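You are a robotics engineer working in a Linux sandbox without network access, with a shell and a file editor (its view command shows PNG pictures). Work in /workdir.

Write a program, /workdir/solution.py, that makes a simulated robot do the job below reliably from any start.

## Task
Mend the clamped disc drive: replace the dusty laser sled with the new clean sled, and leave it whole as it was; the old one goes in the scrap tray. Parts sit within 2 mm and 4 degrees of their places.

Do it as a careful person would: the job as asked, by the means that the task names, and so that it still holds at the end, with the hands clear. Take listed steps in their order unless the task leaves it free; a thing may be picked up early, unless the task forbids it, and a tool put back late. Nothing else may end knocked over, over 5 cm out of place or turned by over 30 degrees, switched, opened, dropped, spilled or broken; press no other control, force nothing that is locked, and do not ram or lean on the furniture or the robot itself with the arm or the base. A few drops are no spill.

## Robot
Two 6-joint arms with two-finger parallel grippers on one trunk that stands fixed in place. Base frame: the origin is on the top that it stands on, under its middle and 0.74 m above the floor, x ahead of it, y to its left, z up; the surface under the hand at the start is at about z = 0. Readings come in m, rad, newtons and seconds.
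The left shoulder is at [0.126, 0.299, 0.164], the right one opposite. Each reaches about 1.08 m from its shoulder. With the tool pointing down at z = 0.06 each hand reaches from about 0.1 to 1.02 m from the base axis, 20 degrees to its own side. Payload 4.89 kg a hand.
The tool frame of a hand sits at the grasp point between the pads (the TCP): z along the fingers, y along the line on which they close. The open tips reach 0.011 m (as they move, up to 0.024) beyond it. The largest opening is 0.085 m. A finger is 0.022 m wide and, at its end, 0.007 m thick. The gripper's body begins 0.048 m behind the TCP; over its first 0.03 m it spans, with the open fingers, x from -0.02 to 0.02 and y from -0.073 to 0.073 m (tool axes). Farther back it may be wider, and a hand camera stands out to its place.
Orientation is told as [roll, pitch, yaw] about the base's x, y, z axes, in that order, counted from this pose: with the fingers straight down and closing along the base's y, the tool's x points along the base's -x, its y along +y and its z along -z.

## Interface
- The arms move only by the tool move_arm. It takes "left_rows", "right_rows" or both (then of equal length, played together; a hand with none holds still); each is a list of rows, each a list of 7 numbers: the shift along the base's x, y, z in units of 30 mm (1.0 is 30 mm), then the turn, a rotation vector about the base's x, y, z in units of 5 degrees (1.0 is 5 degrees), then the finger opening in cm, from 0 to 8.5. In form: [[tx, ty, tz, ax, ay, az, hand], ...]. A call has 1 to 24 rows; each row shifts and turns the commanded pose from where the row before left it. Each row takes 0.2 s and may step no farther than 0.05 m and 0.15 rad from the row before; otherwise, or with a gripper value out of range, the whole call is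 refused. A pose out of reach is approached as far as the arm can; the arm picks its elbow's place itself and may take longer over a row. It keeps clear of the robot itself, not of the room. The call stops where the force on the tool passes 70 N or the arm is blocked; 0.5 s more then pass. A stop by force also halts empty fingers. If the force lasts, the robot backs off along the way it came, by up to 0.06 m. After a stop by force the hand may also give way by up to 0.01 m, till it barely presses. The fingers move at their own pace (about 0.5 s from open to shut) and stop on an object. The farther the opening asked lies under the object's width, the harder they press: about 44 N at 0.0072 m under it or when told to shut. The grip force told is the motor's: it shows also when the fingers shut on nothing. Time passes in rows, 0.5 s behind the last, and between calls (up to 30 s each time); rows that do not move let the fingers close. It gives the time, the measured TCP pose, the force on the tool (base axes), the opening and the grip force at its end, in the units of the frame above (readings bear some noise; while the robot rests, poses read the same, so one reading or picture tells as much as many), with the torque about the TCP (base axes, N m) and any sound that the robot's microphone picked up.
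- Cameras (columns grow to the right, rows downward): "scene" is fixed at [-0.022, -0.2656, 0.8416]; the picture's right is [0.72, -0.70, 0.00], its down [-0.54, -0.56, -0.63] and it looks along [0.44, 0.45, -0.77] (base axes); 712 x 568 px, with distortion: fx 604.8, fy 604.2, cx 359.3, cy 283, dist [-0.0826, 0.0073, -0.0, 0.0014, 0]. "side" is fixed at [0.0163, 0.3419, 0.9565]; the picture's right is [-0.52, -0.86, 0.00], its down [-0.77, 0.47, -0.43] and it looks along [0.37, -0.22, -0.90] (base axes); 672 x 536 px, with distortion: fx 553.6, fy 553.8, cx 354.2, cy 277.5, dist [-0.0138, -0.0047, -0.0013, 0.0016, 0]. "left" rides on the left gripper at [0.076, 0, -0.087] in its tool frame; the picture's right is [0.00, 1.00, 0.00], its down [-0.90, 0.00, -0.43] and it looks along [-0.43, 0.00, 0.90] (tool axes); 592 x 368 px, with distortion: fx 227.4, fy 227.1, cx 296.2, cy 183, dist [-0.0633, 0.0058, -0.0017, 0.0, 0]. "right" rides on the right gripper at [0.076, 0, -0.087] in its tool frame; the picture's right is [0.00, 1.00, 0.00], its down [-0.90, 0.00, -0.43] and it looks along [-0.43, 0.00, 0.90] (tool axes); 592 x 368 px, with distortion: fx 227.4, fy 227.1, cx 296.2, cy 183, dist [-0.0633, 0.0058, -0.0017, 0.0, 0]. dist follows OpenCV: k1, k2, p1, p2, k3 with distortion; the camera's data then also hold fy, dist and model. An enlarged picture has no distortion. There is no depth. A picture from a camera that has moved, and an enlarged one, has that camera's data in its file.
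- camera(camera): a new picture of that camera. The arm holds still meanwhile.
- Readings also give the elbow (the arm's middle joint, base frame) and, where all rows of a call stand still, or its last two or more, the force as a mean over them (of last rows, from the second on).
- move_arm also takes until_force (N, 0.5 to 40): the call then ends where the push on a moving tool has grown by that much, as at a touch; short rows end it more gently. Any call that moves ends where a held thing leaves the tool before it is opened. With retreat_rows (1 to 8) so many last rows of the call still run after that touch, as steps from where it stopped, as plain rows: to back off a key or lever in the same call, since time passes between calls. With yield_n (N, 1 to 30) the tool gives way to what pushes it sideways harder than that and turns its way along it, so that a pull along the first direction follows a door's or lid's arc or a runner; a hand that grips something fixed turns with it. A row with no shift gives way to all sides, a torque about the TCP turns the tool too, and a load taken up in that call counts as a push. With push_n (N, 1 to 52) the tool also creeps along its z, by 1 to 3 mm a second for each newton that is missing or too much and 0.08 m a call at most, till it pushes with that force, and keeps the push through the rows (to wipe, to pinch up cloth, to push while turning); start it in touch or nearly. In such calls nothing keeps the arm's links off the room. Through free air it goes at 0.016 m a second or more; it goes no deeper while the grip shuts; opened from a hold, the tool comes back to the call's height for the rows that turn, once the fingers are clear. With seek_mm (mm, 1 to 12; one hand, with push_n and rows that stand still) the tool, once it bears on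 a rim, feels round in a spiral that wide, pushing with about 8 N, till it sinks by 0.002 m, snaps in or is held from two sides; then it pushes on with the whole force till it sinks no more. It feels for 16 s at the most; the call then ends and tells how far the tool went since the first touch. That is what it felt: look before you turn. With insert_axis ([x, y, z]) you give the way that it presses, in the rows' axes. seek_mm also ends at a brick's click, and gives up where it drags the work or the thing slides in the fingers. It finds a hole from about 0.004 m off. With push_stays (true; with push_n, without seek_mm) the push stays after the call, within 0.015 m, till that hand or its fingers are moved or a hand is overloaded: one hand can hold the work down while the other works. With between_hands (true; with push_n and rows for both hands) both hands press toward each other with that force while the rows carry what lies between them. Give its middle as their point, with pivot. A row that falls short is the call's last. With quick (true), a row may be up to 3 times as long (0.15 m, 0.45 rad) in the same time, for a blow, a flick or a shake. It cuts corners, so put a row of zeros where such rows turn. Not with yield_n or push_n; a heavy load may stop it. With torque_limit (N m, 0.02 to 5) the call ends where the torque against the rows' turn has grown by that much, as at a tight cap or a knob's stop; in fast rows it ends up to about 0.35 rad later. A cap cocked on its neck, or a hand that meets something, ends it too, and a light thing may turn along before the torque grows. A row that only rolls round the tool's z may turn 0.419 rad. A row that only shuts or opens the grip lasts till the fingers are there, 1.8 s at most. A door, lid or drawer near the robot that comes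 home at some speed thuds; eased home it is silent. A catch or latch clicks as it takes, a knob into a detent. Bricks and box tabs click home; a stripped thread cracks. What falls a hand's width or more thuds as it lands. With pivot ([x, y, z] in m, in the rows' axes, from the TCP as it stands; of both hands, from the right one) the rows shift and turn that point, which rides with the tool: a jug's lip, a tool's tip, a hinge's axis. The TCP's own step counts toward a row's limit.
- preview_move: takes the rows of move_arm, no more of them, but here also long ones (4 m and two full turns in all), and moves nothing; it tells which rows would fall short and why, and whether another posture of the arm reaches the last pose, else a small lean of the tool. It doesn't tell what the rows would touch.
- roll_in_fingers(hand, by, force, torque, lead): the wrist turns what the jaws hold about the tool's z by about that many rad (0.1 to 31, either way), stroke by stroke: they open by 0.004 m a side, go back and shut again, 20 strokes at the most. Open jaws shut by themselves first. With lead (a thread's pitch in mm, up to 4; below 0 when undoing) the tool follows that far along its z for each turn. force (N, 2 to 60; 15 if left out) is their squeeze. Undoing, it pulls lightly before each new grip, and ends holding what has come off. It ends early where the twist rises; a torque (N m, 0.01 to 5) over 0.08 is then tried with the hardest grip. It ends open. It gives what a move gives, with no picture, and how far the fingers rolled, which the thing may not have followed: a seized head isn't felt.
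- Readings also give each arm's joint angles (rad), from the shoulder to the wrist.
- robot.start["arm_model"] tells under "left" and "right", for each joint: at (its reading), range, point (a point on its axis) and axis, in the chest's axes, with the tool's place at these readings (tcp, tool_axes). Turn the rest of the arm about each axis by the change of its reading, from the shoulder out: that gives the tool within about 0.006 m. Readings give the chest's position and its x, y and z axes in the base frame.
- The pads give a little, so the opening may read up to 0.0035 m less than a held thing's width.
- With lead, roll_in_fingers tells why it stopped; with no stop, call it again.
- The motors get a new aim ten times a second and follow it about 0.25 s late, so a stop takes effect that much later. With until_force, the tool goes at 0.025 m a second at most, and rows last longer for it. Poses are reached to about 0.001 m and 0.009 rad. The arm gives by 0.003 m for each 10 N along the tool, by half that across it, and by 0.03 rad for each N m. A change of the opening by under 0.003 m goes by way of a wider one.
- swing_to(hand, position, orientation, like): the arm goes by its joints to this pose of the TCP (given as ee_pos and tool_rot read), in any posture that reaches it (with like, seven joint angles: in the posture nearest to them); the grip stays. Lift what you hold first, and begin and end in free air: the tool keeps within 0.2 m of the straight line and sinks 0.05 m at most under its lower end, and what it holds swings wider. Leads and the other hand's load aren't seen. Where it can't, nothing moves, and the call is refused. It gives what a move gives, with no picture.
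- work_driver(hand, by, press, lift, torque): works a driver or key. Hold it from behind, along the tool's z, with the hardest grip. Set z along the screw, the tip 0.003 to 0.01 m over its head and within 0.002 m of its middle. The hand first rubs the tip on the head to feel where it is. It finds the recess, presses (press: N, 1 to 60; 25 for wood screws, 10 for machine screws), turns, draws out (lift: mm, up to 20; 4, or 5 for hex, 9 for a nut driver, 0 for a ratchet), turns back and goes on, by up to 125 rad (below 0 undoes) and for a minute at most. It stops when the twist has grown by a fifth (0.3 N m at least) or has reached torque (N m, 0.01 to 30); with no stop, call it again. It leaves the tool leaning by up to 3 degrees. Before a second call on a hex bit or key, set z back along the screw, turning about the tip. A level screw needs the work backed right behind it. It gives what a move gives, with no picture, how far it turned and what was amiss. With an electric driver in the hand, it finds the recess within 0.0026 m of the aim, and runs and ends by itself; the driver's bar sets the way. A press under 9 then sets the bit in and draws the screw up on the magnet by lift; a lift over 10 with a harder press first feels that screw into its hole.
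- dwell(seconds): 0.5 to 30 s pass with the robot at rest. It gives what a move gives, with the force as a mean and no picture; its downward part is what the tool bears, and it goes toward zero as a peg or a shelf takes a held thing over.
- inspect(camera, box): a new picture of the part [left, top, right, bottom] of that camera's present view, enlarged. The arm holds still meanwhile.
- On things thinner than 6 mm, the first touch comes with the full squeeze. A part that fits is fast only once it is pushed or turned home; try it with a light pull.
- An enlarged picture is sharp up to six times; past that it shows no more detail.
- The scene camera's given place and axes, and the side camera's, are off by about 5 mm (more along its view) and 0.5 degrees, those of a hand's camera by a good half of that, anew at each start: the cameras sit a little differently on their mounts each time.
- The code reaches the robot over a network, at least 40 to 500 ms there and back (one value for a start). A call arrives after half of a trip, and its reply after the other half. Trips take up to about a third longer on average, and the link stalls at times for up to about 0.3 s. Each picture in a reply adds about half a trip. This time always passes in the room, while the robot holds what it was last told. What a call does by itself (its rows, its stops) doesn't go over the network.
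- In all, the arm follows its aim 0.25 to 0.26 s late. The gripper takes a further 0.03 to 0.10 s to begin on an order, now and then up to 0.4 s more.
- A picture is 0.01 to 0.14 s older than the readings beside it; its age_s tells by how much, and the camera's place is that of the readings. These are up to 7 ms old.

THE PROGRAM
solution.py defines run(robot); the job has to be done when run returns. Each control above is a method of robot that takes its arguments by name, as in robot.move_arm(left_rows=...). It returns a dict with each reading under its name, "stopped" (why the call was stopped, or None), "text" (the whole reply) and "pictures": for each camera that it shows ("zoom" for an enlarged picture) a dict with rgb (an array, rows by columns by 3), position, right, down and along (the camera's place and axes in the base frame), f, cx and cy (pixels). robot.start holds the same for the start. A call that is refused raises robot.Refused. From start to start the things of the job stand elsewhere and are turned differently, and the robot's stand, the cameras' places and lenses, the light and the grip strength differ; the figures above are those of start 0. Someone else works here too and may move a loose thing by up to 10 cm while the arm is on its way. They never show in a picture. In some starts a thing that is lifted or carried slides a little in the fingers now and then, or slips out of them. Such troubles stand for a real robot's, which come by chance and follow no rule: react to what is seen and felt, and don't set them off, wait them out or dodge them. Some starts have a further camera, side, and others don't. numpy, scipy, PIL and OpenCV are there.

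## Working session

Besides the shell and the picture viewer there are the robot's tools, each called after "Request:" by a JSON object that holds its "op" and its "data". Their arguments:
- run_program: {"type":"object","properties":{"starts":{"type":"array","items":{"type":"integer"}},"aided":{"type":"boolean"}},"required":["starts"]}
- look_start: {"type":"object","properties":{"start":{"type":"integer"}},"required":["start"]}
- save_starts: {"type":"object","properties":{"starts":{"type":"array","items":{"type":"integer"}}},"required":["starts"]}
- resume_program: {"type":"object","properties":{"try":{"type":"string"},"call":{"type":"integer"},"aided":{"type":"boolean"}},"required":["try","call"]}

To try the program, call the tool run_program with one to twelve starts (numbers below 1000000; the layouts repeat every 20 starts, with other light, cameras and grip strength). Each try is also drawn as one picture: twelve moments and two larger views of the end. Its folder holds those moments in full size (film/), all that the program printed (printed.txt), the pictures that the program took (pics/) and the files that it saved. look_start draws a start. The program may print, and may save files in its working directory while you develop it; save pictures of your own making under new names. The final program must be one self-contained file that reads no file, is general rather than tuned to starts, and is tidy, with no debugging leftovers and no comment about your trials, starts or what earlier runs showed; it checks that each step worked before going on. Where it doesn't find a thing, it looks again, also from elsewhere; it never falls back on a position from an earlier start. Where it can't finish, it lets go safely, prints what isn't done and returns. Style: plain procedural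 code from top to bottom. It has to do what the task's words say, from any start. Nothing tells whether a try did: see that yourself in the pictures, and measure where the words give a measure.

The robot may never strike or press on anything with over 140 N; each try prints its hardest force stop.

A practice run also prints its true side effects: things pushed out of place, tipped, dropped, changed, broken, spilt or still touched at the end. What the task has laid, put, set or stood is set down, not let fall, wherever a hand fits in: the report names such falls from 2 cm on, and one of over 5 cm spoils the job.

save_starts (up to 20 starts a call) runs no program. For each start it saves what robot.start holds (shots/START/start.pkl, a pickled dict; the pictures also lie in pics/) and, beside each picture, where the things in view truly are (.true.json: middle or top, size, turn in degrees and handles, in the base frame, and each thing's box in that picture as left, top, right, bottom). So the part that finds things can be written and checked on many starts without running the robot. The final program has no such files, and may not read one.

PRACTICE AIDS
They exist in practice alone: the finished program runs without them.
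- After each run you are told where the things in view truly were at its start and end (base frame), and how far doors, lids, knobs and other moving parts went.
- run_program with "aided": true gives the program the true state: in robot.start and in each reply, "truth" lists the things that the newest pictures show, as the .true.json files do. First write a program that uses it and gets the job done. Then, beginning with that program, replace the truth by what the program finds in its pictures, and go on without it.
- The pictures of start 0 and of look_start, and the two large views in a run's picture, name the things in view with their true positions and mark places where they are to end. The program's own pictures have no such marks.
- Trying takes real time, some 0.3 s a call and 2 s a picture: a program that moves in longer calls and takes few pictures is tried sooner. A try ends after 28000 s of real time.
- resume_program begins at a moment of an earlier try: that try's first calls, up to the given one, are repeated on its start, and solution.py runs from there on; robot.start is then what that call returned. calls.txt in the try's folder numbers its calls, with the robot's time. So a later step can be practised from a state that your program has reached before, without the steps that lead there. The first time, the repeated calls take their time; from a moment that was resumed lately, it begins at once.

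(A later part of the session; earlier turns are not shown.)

Request:
{"op": "run_program", "data": {"starts": [1,2,3,4,5,6], "aided": true}}

```text
start 1: the program ran to its end; ended at 441 s after 364 calls; force stops 0; side effects: none; picture: runs/012_start1/film.png
truly, at the start (base frame, m): clean sled middle [0.301, -0.122, 0.006], turned -91.0 degrees; taped drive lid middle [0.356, 0.222, 0.043], turned -90.0 degrees; drv scrap top [0.32, 0.395, 0.004], turned -90.0 degrees; leaflet middle [0.616, 0.116, 0.133], turned -87.0 degrees; scrap tray middle [0.32, 0.395, 0.013], turned -90.0 degrees
truly, at the end (base frame, m): clean sled middle [0.319, 0.223, 0.028], turned -90.0 degrees; deck plate middle [0.335, 0.222, 0.029], turned -90.0 degrees; taped drive lid middle [0.356, 0.222, 0.043], turned -90.0 degrees; dusty laser sled middle [0.319, 0.395, 0.007], turned -90.0 degrees; drv scrap top [0.32, 0.395, 0.004], turned -90.0 degrees; scrap tray middle [0.32, 0.395, 0.013], turned -90.0 degrees; leaflet middle [0.616, 0.116, 0.133], turned -87.0 degrees; intake grille middle [0.325, -0.51, 0.041], turned -90.0 degrees; lint filter middle [0.325, -0.56, 0.041], turned -90.0 degrees; fan motor middle [0.44, -0.494, 0.041], turned -90.0 degrees; nozzle grille middle [0.315, -0.61, 0.03], turned -90.0 degrees; heater coil middle [0.43, -0.595, 0.031], turned -90.0 degrees
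 q 1.00 1.00 J0.99 J1.00   TRUE [0.319, 0.223] yaw 0.0 tilt 0 z [0.025, 0.031]
  measure deck plate p74 463.79 385.01 18.60 | 0.00 0.00 -0.52 (free 18.59 | -0.10 0.21 -0.55) q 1.00 1.00 J0.93 J0.94   TRUE [0.464, 0.385] yaw 0.0 tilt 0 z [0.011, 0.019]
PLAN deck plate t 312.1 #261 grip 0.00 0.00 15.20 | 0.00 0.00 0.00 64 to 334.78 221.89 32.48 | 0.00 0.00 -0.66
  picked p75 gap 0.052 q 0.99
  in hand p76 change 0.14 -0.40 -0.12 | -0.44 -0.04 -0.22 q 1.00   TRUE [0.334, 0.222] yaw 0.0 tilt 0 z [0.037, 0.046]
    #284 [0.3348, 0.2219, 0.048] F [-0.6, 0.1, 0.3] gap 0.052 [] stopped in row 6 (left hand): TOUCH
  set down True miss 0.05 -0.28 0.19 | -0.05 0.36 0.04
  measure deck plate p78 334.53 221.96 32.51 | 0.00 0.00 -0.62 (free 32.49 | -0.33 -0.20 -0.61) q 1.00 1.00 J0.91 J0.91   TRUE [0.335, 0.222] yaw 0.0 tilt 0 z [0.025, 0.033]
  measure lid p80 418.37 -131.10 17.28 | 0.00 0.00 -0.19 (free 17.29 | 0.15 -0.10 -0.19) q 0.97 1.00 J0.80 J0.80   TRUE [0.419, -0.131] yaw 0.0 tilt 0 z [0.013, 0.036]
PLAN lid t 353.3 #296 grip 3.50 0.00 27.36 | 0.00 0.00 90.00 22 to 355.49 221.73 35.56 | 0.00 0.00 -0.36
  picked p81 gap 0.0026 q 0.83
    #311 [0.402, -0.0165, 0.087] F [-1.2, 0.0, -0.1] gap 0.0 [] stopped in row 7 (left hand): the held thing left the tool; the commanded pose is now the measu
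lid: it slipped out of the fingers
  measure lid p82 FAILED  q    TRUE [0.418, -0.126] yaw -1.0 tilt 0 z [0.013, 0.036]
  sight lid p84 416.92 -126.07 17.36 | 0.15 0.03 -0.85 q 0.98
  measure lid p86 417.42 -126.07 17.23 | 0.00 0.00 -0.84 (free 17.24 | 0.13 -0.15 -0.85) q 0.97 0.99 J0.79 J0.76   TRUE [0.418, -0.126] yaw -1.0 tilt 0 z [0.013, 0.036]
PLAN lid t 387.9 #323 grip 3.50 0.00 27.36 | 0.00 0.00 90.00 22 to 355.49 221.73 35.56 | 0.00 0.00 -0.36
  picked p87 gap 0.0029 q 0.96
  in hand p88 change 0.65 0.96 1.55 | 0.11 0.11 -0.38 q 1.00   TRUE [0.356, 0.222] yaw -1.0 tilt 0 z [0.044, 0.067]
    #351 [0.359, 0.2207, 0.0629] F [0.0, 0.3, 2.4] gap 0.0029 [] stopped in row 5 (left hand): TOUCH
    #353 [0.359, 0.2206, 0.0627] F [-0.1, 0.9, 6.1] gap 0.0031 [] 
    #354 [0.359, 0.2208, 0.0626] F [0.3, -0.8, 8.5] gap 0.0028 [] 
    #355 [0.359, 0.221, 0.0619] F [1.1, -0.8, 8.3] gap 0.0028 ['heard: snap'] 
  set down True miss 0.61 0.16 0.53 | -0.01 0.22 0.28
  measure lid p90 355.16 221.70 35.74 | 0.00 0.00 -0.14 (free 35.69 | 0.42 0.16 -0.11) q 1.00 0.97 J0.79 J0.81   TRUE [0.356, 0.222] yaw 0.0 tilt 0 z [0.031, 0.054]
The drive is mended.
END t 440.7 calls 364 pics 90 cpu 17

start 2: the program ran to its end; ended at 341 s after 314 calls; force stops 0; side effects: none; picture: runs/012_start2/film.png
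truly, at the start (base frame, m): clean sled middle [0.337, -0.106, 0.006], turned -92.0 degrees; taped drive lid middle [0.356, 0.222, 0.043], turned -90.0 degrees; drv scrap top [0.32, 0.395, 0.004], turned -90.0 degrees; leaflet middle [0.624, 0.122, 0.133], turned -91.0 degrees; scrap tray middle [0.32, 0.395, 0.013], turned -90.0 degrees
truly, at the end (base frame, m): clean sled middle [0.319, 0.222, 0.028], turned -90.0 degrees; taped drive lid middle [0.356, 0.222, 0.043], turned -90.0 degrees; dusty laser sled middle [0.32, 0.396, 0.007], turned -90.0 degrees; drv scrap top [0.32, 0.395, 0.004], turned -90.0 degrees; scrap tray middle [0.32, 0.395, 0.013], turned -90.0 degrees; leaflet middle [0.624, 0.122, 0.133], turned -91.0 degrees; intake grille middle [0.325, -0.51, 0.041], turned -90.0 degrees; lint filter middle [0.325, -0.56, 0.041], turned -90.0 degrees; fan motor middle [0.44, -0.494, 0.041], turned -90.0 degrees; nozzle grille middle [0.315, -0.61, 0.03], turned -90.0 degrees; heater coil middle [0.43, -0.595, 0.031], turned -90.0 degrees
   TRUE [0.318, 0.221] yaw 0.0 tilt 0 z [0.036, 0.043]
    #228 [0.3183, 0.222, 0.0498] F [-0.6, 0.2, 0.0] gap 0.042 [] stopped in row 6 (left hand): TOUCH
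  set down True miss 0.27 0.02 -0.45 | -0.29 -0.25 -0.17
  measure clean sled p62 318.65 221.65 29.54 | 0.00 0.00 0.03 (free 29.51 | 0.06 0.82 0.08) q 1.00 1.00 J1.00 J1.00   TRUE [0.319, 0.222] yaw 0.0 tilt 0 z [0.025, 0.031]
  measure deck plate p64 465.28 382.82 18.39 | 0.00 0.00 -0.42 (free 18.39 | -0.27 -0.46 -0.37) q 1.00 1.00 J0.93 J0.91   TRUE [0.466, 0.383] yaw 0.0 tilt 0 z [0.011, 0.019]
PLAN deck plate t 256.3 #239 grip 0.00 0.00 15.20 | 0.00 0.00 0.00 64 to 334.66 221.76 32.22 | 0.00 0.00 -0.22
  picked p65 gap 0.0521 q 0.87
  in hand p66 change 0.85 -0.02 -0.95 | -0.45 0.20 -0.14 q 1.00   TRUE [0.336, 0.222] yaw 0.0 tilt 1 z [0.035, 0.045]
    #261 [0.3328, 0.222, 0.0485] F [-0.3, 0.8, 0.5] gap 0.0521 [] stopped in row 6 (left hand): TOUCH
  set down True miss -0.89 0.41 0.14 | 0.23 -0.20 0.19
  measure deck plate p68 333.55 221.80 31.67 | 0.00 0.00 -0.08 (free 31.64 | -0.74 -0.60 -0.01) q 1.00 1.00 J1.00 J1.00   TRUE [0.334, 0.222] yaw 0.0 tilt 0 z [0.025, 0.033]
  measure lid p70 419.32 -132.11 17.80 | 0.00 0.00 0.06 (free 17.78 | -0.27 0.07 0.06) q 0.98 0.99 J0.98 J0.97   TRUE [0.42, -0.132] yaw 0.0 tilt 0 z [0.013, 0.036]
PLAN lid t 293.5 #273 grip 3.50 0.00 27.36 | 0.00 0.00 -90.00 22 to 354.93 221.55 35.30 | 0.00 0.00 0.13
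  picked p71 gap 0.0028 q 0.99
  in hand p72 change -0.17 -0.16 0.33 | -0.04 -0.05 0.03 q 0.99   TRUE [0.355, 0.22] yaw 0.0 tilt 0 z [0.043, 0.067]
    #297 [0.3584, 0.2218, 0.066] F [0.5, 0.4, -0.4] gap 0.0028 [] stopped in row 4 (left hand): TOUCH
    #298 [0.3584, 0.2218, 0.0651] F [2.4, 4.7, 1.1] gap 0.0028 [] 
    #299 [0.3584, 0.2218, 0.065] F [1.5, 3.8, -0.1] gap 0.0028 [] 
    #300 [0.3586, 0.2219, 0.0637] F [1.1, 5.4, 3.1] gap 0.0028 [] 
    #301 [0.3586, 0.2218, 0.0636] F [-0.3, 8.5, 5.7] gap 0.0028 [] 
    #302 [0.3585, 0.2219, 0.0636] F [1.5, 6.5, 9.5] gap 0.0028 [] 
    #303 [0.3585, 0.2219, 0.0635] F [-0.2, 5.0, 8.7] gap 0.0028 [] 
    #304 [0.3586, 0.222, 0.0634] F [-0.3, 4.2, 11.9] gap 0.0028 [] 
    #305 [0.3589, 0.2224, 0.0623] F [0.0, 6.9, 13.4] gap 0.0028 ['heard: snap'] 
  set down True miss 0.38 0.68 -0.05 | -0.04 -0.22 -0.00
  measure lid p74 355.26 221.67 35.23 | 0.00 0.00 0.13 (free 35.19 | -0.13 0.14 0.13) q 0.99 0.97 J0.78 J0.77   TRUE [0.356, 0.222] yaw 0.0 tilt 0 z [0.031, 0.054]
The drive is mended.
END t 341.3 calls 314 pics 74 cpu 12

start 3: the program ran to its end; ended at 432 s after 288 calls; force stops 0; side effects: none; picture: runs/012_start3/film.png
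truly, at the start (base frame, m): clean sled middle [0.337, -0.107, 0.006], turned -107.0 degrees; taped drive lid middle [0.356, 0.222, 0.043], turned -90.0 degrees; drv scrap top [0.32, 0.395, 0.004], turned -90.0 degrees; leaflet middle [0.622, 0.128, 0.133], turned -92.0 degrees; scrap tray middle [0.32, 0.395, 0.013], turned -90.0 degrees
truly, at the end (base frame, m): clean sled middle [0.319, 0.221, 0.028], turned -90.0 degrees; taped drive lid middle [0.356, 0.222, 0.043], turned -90.0 degrees; drv scrap top [0.32, 0.395, 0.004], turned -90.0 degrees; scrap tray middle [0.32, 0.395, 0.013], turned -90.0 degrees; leaflet middle [0.622, 0.128, 0.133], turned -92.0 degrees; intake grille middle [0.325, -0.51, 0.041], turned -90.0 degrees; lint filter middle [0.325, -0.56, 0.041], turned -90.0 degrees; fan motor middle [0.44, -0.494, 0.041], turned -90.0 degrees; nozzle grille middle [0.315, -0.61, 0.03], turned -90.0 degrees; heater coil middle [0.43, -0.595, 0.031], turned -90.0 degrees
lean sled t 266.8 #179 grip -6.00 0.00 18.10 | 0.00 0.00 0.00 49 to 318.56 221.42 29.91 | 0.00 0.00 0.11
  picked p55 gap 0.0418 q 0.99
  in hand p56 change -1.09 -0.54 0.98 | -1.06 -0.43 -0.21 q 0.98   TRUE [0.318, 0.221] yaw 0.0 tilt 1 z [0.037, 0.044]
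    #204 [0.313, 0.2209, 0.0481] F [-0.5, 0.6, 0.5] gap 0.0418 [] stopped in row 4 (left hand): TOUCH
  set down True miss -0.70 -0.68 1.05 | 0.15 -0.25 -0.04
  measure clean sled p58 318.13 220.57 30.65 | 0.00 0.00 -0.26 (free 30.72 | -0.44 0.65 -0.33) q 1.00 1.00 J1.00 J1.00   TRUE [0.319, 0.221] yaw 0.0 tilt 0 z [0.025, 0.031]
  measure deck plate p60 463.46 383.48 18.04 | 0.00 0.00 0.27 (free 18.01 | -0.54 -0.03 0.27) q 1.00 1.00 J1.00 J1.00   TRUE [0.464, 0.384] yaw 0.0 tilt 0 z [0.011, 0.019]
PLAN deck plate t 320.6 #216 grip 0.00 0.00 15.20 | 0.00 0.00 0.00 64 to 334.34 221.56 32.39 | 0.00 0.00 -0.27
  picked p61 gap 0.0519 q 1.00
  in hand p62 change -0.01 -0.46 -0.06 | -0.56 -0.59 -0.33 q 1.00   TRUE [0.334, 0.222] yaw -1.0 tilt 1 z [0.037, 0.046]
    #241 [0.334, 0.222, 0.0476] F [0.8, -0.4, -0.5] gap 0.0519 [] stopped in row 5 (left hand): TOUCH
  set down True miss -0.60 0.15 -0.04 | 0.06 0.33 -0.07
  measure deck plate p64 333.46 221.57 32.29 | 0.00 0.00 -0.34 (free 32.22 | -0.71 -0.26 -0.30) q 1.00 1.00 J1.00 J1.00   TRUE [0.334, 0.222] yaw 0.0 tilt 0 z [0.025, 0.033]
  measure lid p66 418.43 -131.96 17.56 | 0.00 0.00 0.22 (free 17.56 | 0.08 0.01 0.22) q 0.99 0.98 J0.98 J0.98   TRUE [0.419, -0.131] yaw 0.0 tilt 0 z [0.013, 0.036]
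PLAN lid t 375.3 #253 grip 3.50 0.00 27.36 | 0.00 0.00 -90.00 22 to 354.94 221.30 35.31 | 0.00 0.00 0.11
  picked p67 gap 0.0027 q 0.94
  in hand p68 change -0.59 0.85 -0.48 | 0.16 -0.19 0.07 q 0.98   TRUE [0.355, 0.222] yaw 0.0 tilt 0 z [0.041, 0.065]
    #274 [0.3596, 0.221, 0.0655] F [-1.6, 2.7, 1.4] gap 0.0027 [] stopped in row 5 (left hand): TOUCH
    #275 [0.3593, 0.2209, 0.0653] F [-0.2, 6.1, 4.5] gap 0.0027 [] 
    #276 [0.3594, 0.221, 0.065] F [-1.1, 5.7, 5.7] gap 0.0027 [] 
    #277 [0.3594, 0.221, 0.0641] F [-1.9, 6.8, 6.5] gap 0.0027 [] 
    #278 [0.3596, 0.2211, 0.0639] F [-3.6, 4.3, 9.7] gap 0.0027 [] 
    #279 [0.359, 0.2219, 0.0632] F [-4.1, 8.7, 8.4] gap 0.0027 ['heard: snap'] 
  set down True miss -0.17 1.27 0.07 | -0.24 0.09 -0.11
  measure lid p70 355.29 221.39 35.32 | 0.00 0.00 0.10 (free 35.26 | 0.05 0.23 0.10) q 0.99 0.97 J0.78 J0.78   TRUE [0.356, 0.222] yaw 0.0 tilt 0 z [0.031, 0.054]
The drive is mended.
END t 431.7 calls 288 pics 70 cpu 11

start 4: the program ran to its end; ended at 342 s after 281 calls; force stops 0; side effects: none; picture: runs/012_start4/film.png
truly, at the start (base frame, m): clean sled middle [0.299, -0.097, 0.016], turned -92.0 degrees; taped drive lid middle [0.356, 0.222, 0.043], turned -90.0 degrees; drv scrap top [0.32, 0.395, 0.004], turned -90.0 degrees; leaflet middle [0.624, 0.127, 0.133], turned -91.0 degrees; scrap tray middle [0.32, 0.395, 0.013], turned -90.0 degrees
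truly, at the end (base frame, m): clean sled middle [0.319, 0.223, 0.028], turned -90.0 degrees; taped drive lid middle [0.356, 0.222, 0.043], turned -90.0 degrees; dusty laser sled middle [0.32, 0.394, 0.007], turned -90.0 degrees; drv scrap top [0.32, 0.395, 0.004], turned -90.0 degrees; scrap tray middle [0.32, 0.395, 0.013], turned -90.0 degrees; leaflet middle [0.624, 0.127, 0.133], turned -91.0 degrees; intake grille middle [0.325, -0.51, 0.041], turned -90.0 degrees; lint filter middle [0.325, -0.56, 0.041], turned -90.0 degrees; fan motor middle [0.44, -0.494, 0.041], turned -90.0 degrees; nozzle grille middle [0.315, -0.61, 0.03], turned -90.0 degrees; heater coil middle [0.43, -0.595, 0.031], turned -90.0 degrees
9 J0.99   TRUE [0.299, -0.097] yaw -2.0 tilt 0 z [0.013, 0.019]
PLAN clean sled t 207.6 #172 grip -6.00 0.00 18.10 | 0.00 0.00 0.00 54 to 319.90 222.01 29.04 | 0.00 0.00 0.15
  picked p55 gap 0.0421 q 0.99
  in hand p56 change -0.00 0.20 -0.99 | 0.00 -0.31 -0.03 q 0.95   TRUE [0.32, 0.223] yaw 0.0 tilt 0 z [0.037, 0.043]
    #192 [0.3139, 0.2226, 0.0478] F [0.1, 0.6, 1.2] gap 0.0421 [] stopped in row 7 (left hand): TOUCH
  set down True miss -0.01 0.83 -0.33 | 0.12 -0.25 -0.17
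  measure clean sled p58 319.52 222.81 29.18 | 0.00 0.00 0.09 (free 29.14 | 0.48 0.77 0.19) q 1.00 1.00 J1.00 J1.00   TRUE [0.319, 0.223] yaw 0.0 tilt 0 z [0.025, 0.031]
  measure deck plate p60 467.72 385.76 17.31 | 0.00 0.00 0.25 (free 17.30 | -0.29 -0.04 0.25) q 0.90 0.89 J0.89 J0.89   TRUE [0.467, 0.385] yaw 0.0 tilt 0 z [0.011, 0.019]
PLAN deck plate t 245.9 #204 grip 0.00 0.00 15.20 | 0.00 0.00 0.00 64 to 335.68 221.99 31.38 | 0.00 0.00 -0.14
  picked p61 gap 0.0521 q 0.84
  in hand p62 change 0.16 0.31 -0.22 | -0.70 -0.09 -0.29 q 1.00   TRUE [0.337, 0.223] yaw 0.0 tilt 0 z [0.037, 0.046]
    #227 [0.3362, 0.2205, 0.0467] F [-1.1, 0.3, 1.5] gap 0.0521 [] stopped in row 5 (left hand): TOUCH
  set down True miss 0.71 -0.99 -0.10 | -0.01 -0.20 0.30
  measure deck plate p64 336.39 220.84 31.17 | 0.00 0.00 0.27 (free 31.13 | -0.73 -0.15 0.29) q 1.00 1.00 J0.90 J0.90   TRUE [0.335, 0.221] yaw 0.0 tilt 0 z [0.025, 0.033]
  measure lid p66 420.60 -128.54 16.52 | 0.00 0.00 0.29 (free 16.53 | -0.05 0.02 0.29) q 0.96 0.96 J0.96 J0.96   TRUE [0.42, -0.129] yaw 0.0 tilt 0 z [0.013, 0.036]
PLAN lid t 287.6 #239 grip 3.50 0.00 27.36 | 0.00 0.00 -90.00 22 to 356.18 221.99 34.40 | 0.00 0.00 0.12
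  picked p67 gap 0.0027 q 0.93
  in hand p68 change 0.12 -1.28 0.75 | 0.20 -0.19 0.02 q 0.93   TRUE [0.357, 0.222] yaw 0.0 tilt 0 z [0.044, 0.067]
    #267 [0.3594, 0.2226, 0.0623] F [0.3, -0.1, 1.2] gap 0.0027 [] stopped in row 5 (left hand): TOUCH
    #269 [0.36, 0.2222, 0.0621] F [-3.0, -0.3, 4.2] gap 0.0027 [] 
    #270 [0.3599, 0.2222, 0.062] F [-2.9, 0.4, 5.5] gap 0.0027 [] 
    #271 [0.3602, 0.2223, 0.0618] F [-4.8, -0.5, 8.8] gap 0.0027 [] 
    #272 [0.3591, 0.2223, 0.0609] F [-8.5, 2.5, 12.4] gap 0.0027 ['heard: snap'] 
  set down True miss -0.60 -1.04 -0.09 | 0.02 0.10 -0.12
  measure lid p70 356.29 221.89 34.65 | 0.00 0.00 0.13 (free 34.65 | -0.02 0.10 0.13) q 0.98 0.96 J0.97 J0.98   TRUE [0.356, 0.222] yaw 0.0 tilt 0 z [0.031, 0.054]
The drive is mended.
END t 341.7 calls 281 pics 70 cpu 11

start 5: the program ran to its end; ended at 411 s after 282 calls; force stops 0; side effects: none; picture: runs/012_start5/film.png
truly, at the start (base frame, m): clean sled middle [0.316, -0.042, 0.006], turned -71.0 degrees; taped drive lid middle [0.356, 0.322, 0.043], turned -90.0 degrees; drv scrap top [0.32, 0.495, 0.004], turned -90.0 degrees; leaflet middle [0.625, 0.215, 0.133], turned -90.0 degrees; scrap tray middle [0.32, 0.495, 0.013], turned -90.0 degrees
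truly, at the end (base frame, m): clean sled middle [0.319, 0.323, 0.028], turned -90.0 degrees; taped drive lid middle [0.356, 0.322, 0.043], turned -90.0 degrees; dusty laser sled middle [0.32, 0.494, 0.007], turned -91.0 degrees; drv scrap top [0.32, 0.495, 0.004], turned -90.0 degrees; scrap tray middle [0.32, 0.495, 0.013], turned -90.0 degrees; intake grille middle [0.325, -0.41, 0.041], turned -90.0 degrees; lint filter middle [0.325, -0.46, 0.041], turned -90.0 degrees; leaflet middle [0.625, 0.215, 0.133], turned -90.0 degrees; nozzle grille middle [0.315, -0.51, 0.03], turned -90.0 degrees; fan motor middle [0.44, -0.394, 0.041], turned -90.0 degrees; heater coil middle [0.43, -0.495, 0.031], turned -90.0 degrees
 clean sled t 251.3 #173 grip -6.00 0.00 18.10 | 0.00 0.00 0.00 54 to 319.04 322.71 30.24 | 0.00 0.00 -0.13
  picked p55 gap 0.0419 q 1.00
  in hand p56 change -0.60 1.09 0.57 | 2.34 -0.24 -0.42 q 0.99   TRUE [0.318, 0.322] yaw -1.0 tilt 2 z [0.037, 0.045]
    #197 [0.3135, 0.3228, 0.0484] F [-0.1, 0.4, -0.1] gap 0.0419 [] stopped in row 5 (left hand): TOUCH
  set down True miss -0.11 0.64 0.61 | 0.45 -0.36 0.12
  measure clean sled p58 318.87 323.36 29.73 | 0.00 0.00 0.05 (free 29.75 | 0.10 -0.48 0.12) q 1.00 1.00 J0.79 J0.86   TRUE [0.319, 0.323] yaw 0.0 tilt 0 z [0.025, 0.031]
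  measure deck plate p60 464.57 484.59 17.89 | 0.00 0.00 0.06 (free 17.87 | -0.13 -0.38 0.11) q 1.00 1.00 J1.00 J1.00   TRUE [0.465, 0.484] yaw 0.0 tilt 0 z [0.011, 0.019]
PLAN deck plate t 302.0 #209 grip 0.00 0.00 15.20 | 0.00 0.00 0.00 64 to 335.28 322.76 32.05 | 0.00 0.00 -0.39
  picked p61 gap 0.052 q 0.93
  in hand p62 change 0.19 1.19 0.55 | -0.65 -0.60 -0.07 q 1.00   TRUE [0.336, 0.323] yaw 0.0 tilt 0 z [0.038, 0.047]
    #231 [0.336, 0.3209, 0.047] F [0.9, -1.6, 1.0] gap 0.052 [] stopped in row 6 (left hand): TOUCH
  set down True miss 0.74 -0.60 0.31 | -0.37 0.09 0.43
  measure deck plate p64 335.38 322.04 32.50 | 0.00 0.00 0.02 (free 32.45 | -0.52 -0.31 0.05) q 1.00 1.00 J0.91 J0.91   TRUE [0.336, 0.321] yaw 0.0 tilt 0 z [0.025, 0.033]
  measure lid p66 420.67 -28.31 17.39 | 0.00 0.00 -0.17 (free 17.39 | 0.09 -0.23 -0.17) q 0.99 0.99 J0.99 J0.99   TRUE [0.421, -0.029] yaw 0.0 tilt 0 z [0.013, 0.036]
PLAN lid t 350.9 #243 grip 3.50 0.00 27.36 | 0.00 0.00 90.00 22 to 355.69 322.54 35.41 | 0.00 0.00 -0.12
  picked p67 gap 0.0028 q 0.98
  in hand p68 change -0.96 -0.92 1.29 | 0.15 -0.04 -0.10 q 1.00   TRUE [0.356, 0.323] yaw 0.0 tilt 0 z [0.044, 0.068]
    #268 [0.3597, 0.3232, 0.0631] F [-0.7, -1.0, 1.8] gap 0.0028 [] stopped in row 5 (left hand): TOUCH
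    #269 [0.3599, 0.3234, 0.0629] F [-2.8, -1.9, 3.6] gap 0.0028 [] 
    #270 [0.36, 0.3234, 0.0628] F [-3.5, -3.4, 6.6] gap 0.0028 [] 
    #271 [0.36, 0.3232, 0.0626] F [-2.7, -0.1, 9.0] gap 0.0028 [] 
    #272 [0.36, 0.3231, 0.0626] F [-2.2, -0.9, 7.6] gap 0.0028 [] 
    #273 [0.3593, 0.3226, 0.0615] F [-6.6, -4.2, 12.3] gap 0.0028 ['heard: snap'] 
  set down True miss -1.02 -0.93 0.06 | 0.04 0.37 0.09
  measure lid p70 355.50 322.54 35.65 | 0.00 0.00 -0.01 (free 35.63 | 0.06 0.15 -0.01) q 0.99 0.97 J0.98 J0.98   TRUE [0.356, 0.322] yaw 0.0 tilt 0 z [0.031, 0.054]
The drive is mended.
END t 410.5 calls 282 pics 70 cpu 11

start 6: the program ran to its end; ended at 488 s after 353 calls; force stops 0; side effects: none; picture: runs/012_start6/film.png
truly, at the start (base frame, m): clean sled middle [0.3, -0.09, 0.016], turned -90.0 degrees; taped drive lid middle [0.356, 0.222, 0.043], turned -90.0 degrees; drv scrap top [0.32, 0.395, 0.004], turned -90.0 degrees; leaflet middle [0.61, 0.103, 0.133], turned -88.0 degrees; scrap tray middle [0.32, 0.395, 0.013], turned -90.0 degrees
truly, at the end (base frame, m): clean sled middle [0.319, 0.223, 0.028], turned -90.0 degrees; taped drive lid middle [0.356, 0.222, 0.043], turned -90.0 degrees; dusty laser sled middle [0.32, 0.397, 0.007], turned -90.0 degrees; drv scrap top [0.32, 0.395, 0.004], turned -90.0 degrees; scrap tray middle [0.32, 0.395, 0.013], turned -90.0 degrees; leaflet middle [0.61, 0.103, 0.133], turned -88.0 degrees; intake grille middle [0.325, -0.51, 0.041], turned -90.0 degrees; lint filter middle [0.325, -0.56, 0.041], turned -90.0 degrees; fan motor middle [0.44, -0.494, 0.041], turned -90.0 degrees; nozzle grille middle [0.315, -0.61, 0.03], turned -90.0 degrees; heater coil middle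 [0.43, -0.595, 0.031], turned -90.0 degrees
0.00 0.00 64 to 335.67 221.92 32.23 | 0.00 0.00 -0.38
  picked p62 gap 0.0521 q 0.87
deck plate: it slipped out of the fingers
  measure deck plate p64 476.01 380.11 17.52 | 3.96 8.51 -31.30 (free 17.52 | 3.96 8.51 -31.30) q 0.99 0.99 J0.99   TRUE [0.475, 0.381] yaw -31.0 tilt 10 z [0.003, 0.026]
PLAN deck plate t 350.9 #255 grip 0.00 0.00 15.20 | 0.00 0.00 0.00 64 to 335.67 221.92 32.23 | 0.00 0.00 -0.38
  picked p65 gap 0.052 q 0.99
    #276 [0.4334, 0.3296, 0.0711] F [-0.2, -0.1, 0.7] gap 0.0431 [] stopped in row 5 (left hand): the held thing left the tool; the commanded pose is now the measu
deck plate: it slipped out of the fingers
  measure deck plate p67 436.70 339.30 12.54 | 13.04 -0.08 -16.02 (free 12.54 | 13.04 -0.08 -16.02) q 1.00 1.00 J0.99   TRUE [0.436, 0.34] yaw -16.0 tilt 13 z [0.0, 0.019]
PLAN deck plate t 388.6 #283 grip 0.00 0.00 15.20 | 0.00 0.00 0.00 64 to 335.67 221.92 32.23 | 0.00 0.00 -0.38
    #296 [0.4355, 0.3358, 0.0272] F [-0.4, 0.6, 3.7] gap 0.0521 [] 
  picked p68 gap 0.0521 q 1.00
  in hand p69 change -0.06 -0.12 0.38 | -1.72 0.79 -0.02 q 1.00   TRUE [0.335, 0.223] yaw 0.0 tilt 2 z [0.037, 0.047]
    #305 [0.3358, 0.2207, 0.0468] F [1.4, 0.6, 1.4] gap 0.0521 [] stopped in row 6 (left hand): TOUCH
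  set down True miss 0.28 -0.95 -0.24 | -0.23 -0.01 -0.02
  measure deck plate p71 335.87 220.75 32.58 | 0.00 0.00 -0.42 (free 32.51 | -0.50 -0.22 -0.41) q 1.00 1.00 J1.00 J1.00   TRUE [0.335, 0.221] yaw 0.0 tilt 0 z [0.025, 0.033]
  measure lid p73 421.47 -131.00 17.35 | 0.00 0.00 0.06 (free 17.36 | -0.02 -0.37 0.06) q 0.98 0.99 J0.98 J0.98   TRUE [0.421, -0.131] yaw 0.0 tilt 0 z [0.013, 0.036]
PLAN lid t 434.7 #317 grip 3.50 0.00 27.36 | 0.00 0.00 -90.00 22 to 356.07 221.67 35.42 | 0.00 0.00 -0.09
  picked p74 gap 0.0025 q 0.95
  in hand p75 change -0.36 -0.51 0.42 | 0.11 -0.29 -0.06 q 0.95   TRUE [0.357, 0.221] yaw 0.0 tilt 0 z [0.044, 0.068]
    #340 [0.3597, 0.2219, 0.0637] F [0.1, 0.3, 1.1] gap 0.0025 [] stopped in row 5 (left hand): TOUCH
    #342 [0.3597, 0.2218, 0.0636] F [-2.1, 1.3, 4.0] gap 0.0031 [] 
    #343 [0.3599, 0.2216, 0.0633] F [-3.2, 3.2, 8.6] gap 0.0031 [] 
    #344 [0.3593, 0.2222, 0.0625] F [-5.3, 3.6, 10.2] gap 0.0031 ['heard: snap'] 
  set down True miss -0.82 0.04 0.17 | 0.11 0.11 -0.27
  measure lid p77 356.33 221.71 35.40 | 0.00 0.00 -0.15 (free 35.41 | 0.09 -0.11 -0.15) q 0.99 0.97 J0.98 J0.98   TRUE [0.356, 0.222] yaw 0.0 tilt 0 z [0.031, 0.054]
The drive is mended.
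END t 488.3 calls 353 pics 77 cpu 12
```

```bash
cd /workdir; ls; ls runs; wc -l src/*.py; cat dev/build.sh; df -h /workdir | tail -1
```

```text
dev
pics
runs
shots
solution.py
src
start0
002_start0
003_start0
004_start0
005_start0
006_start0
007_start0
008_start0
009_start0
010_start0
011_start21
012_start1
012_start2
012_start3
012_start4
012_start5
012_start6
   21 src/a_head.py
   44 src/b_geom.py
  100 src/c_model.py
  209 src/d_see.py
   84 src/e_arm.py
   86 src/f_find.py
  151 src/g_hold.py
   92 src/h_job.py
  787 total
#!/bin/bash
cd /workdir
if [ "$1" = final ]; then cat src/*.py > solution.py; else cat src/*.py dev/debug.py > solution.py; fi
python3 -c "import ast;ast.parse(open('solution.py').read())" && python3 -c "import solution" && wc -l solution.py; rm -rf __pycache__
/dev/vda        252G  2.1G   80G   3% /
```

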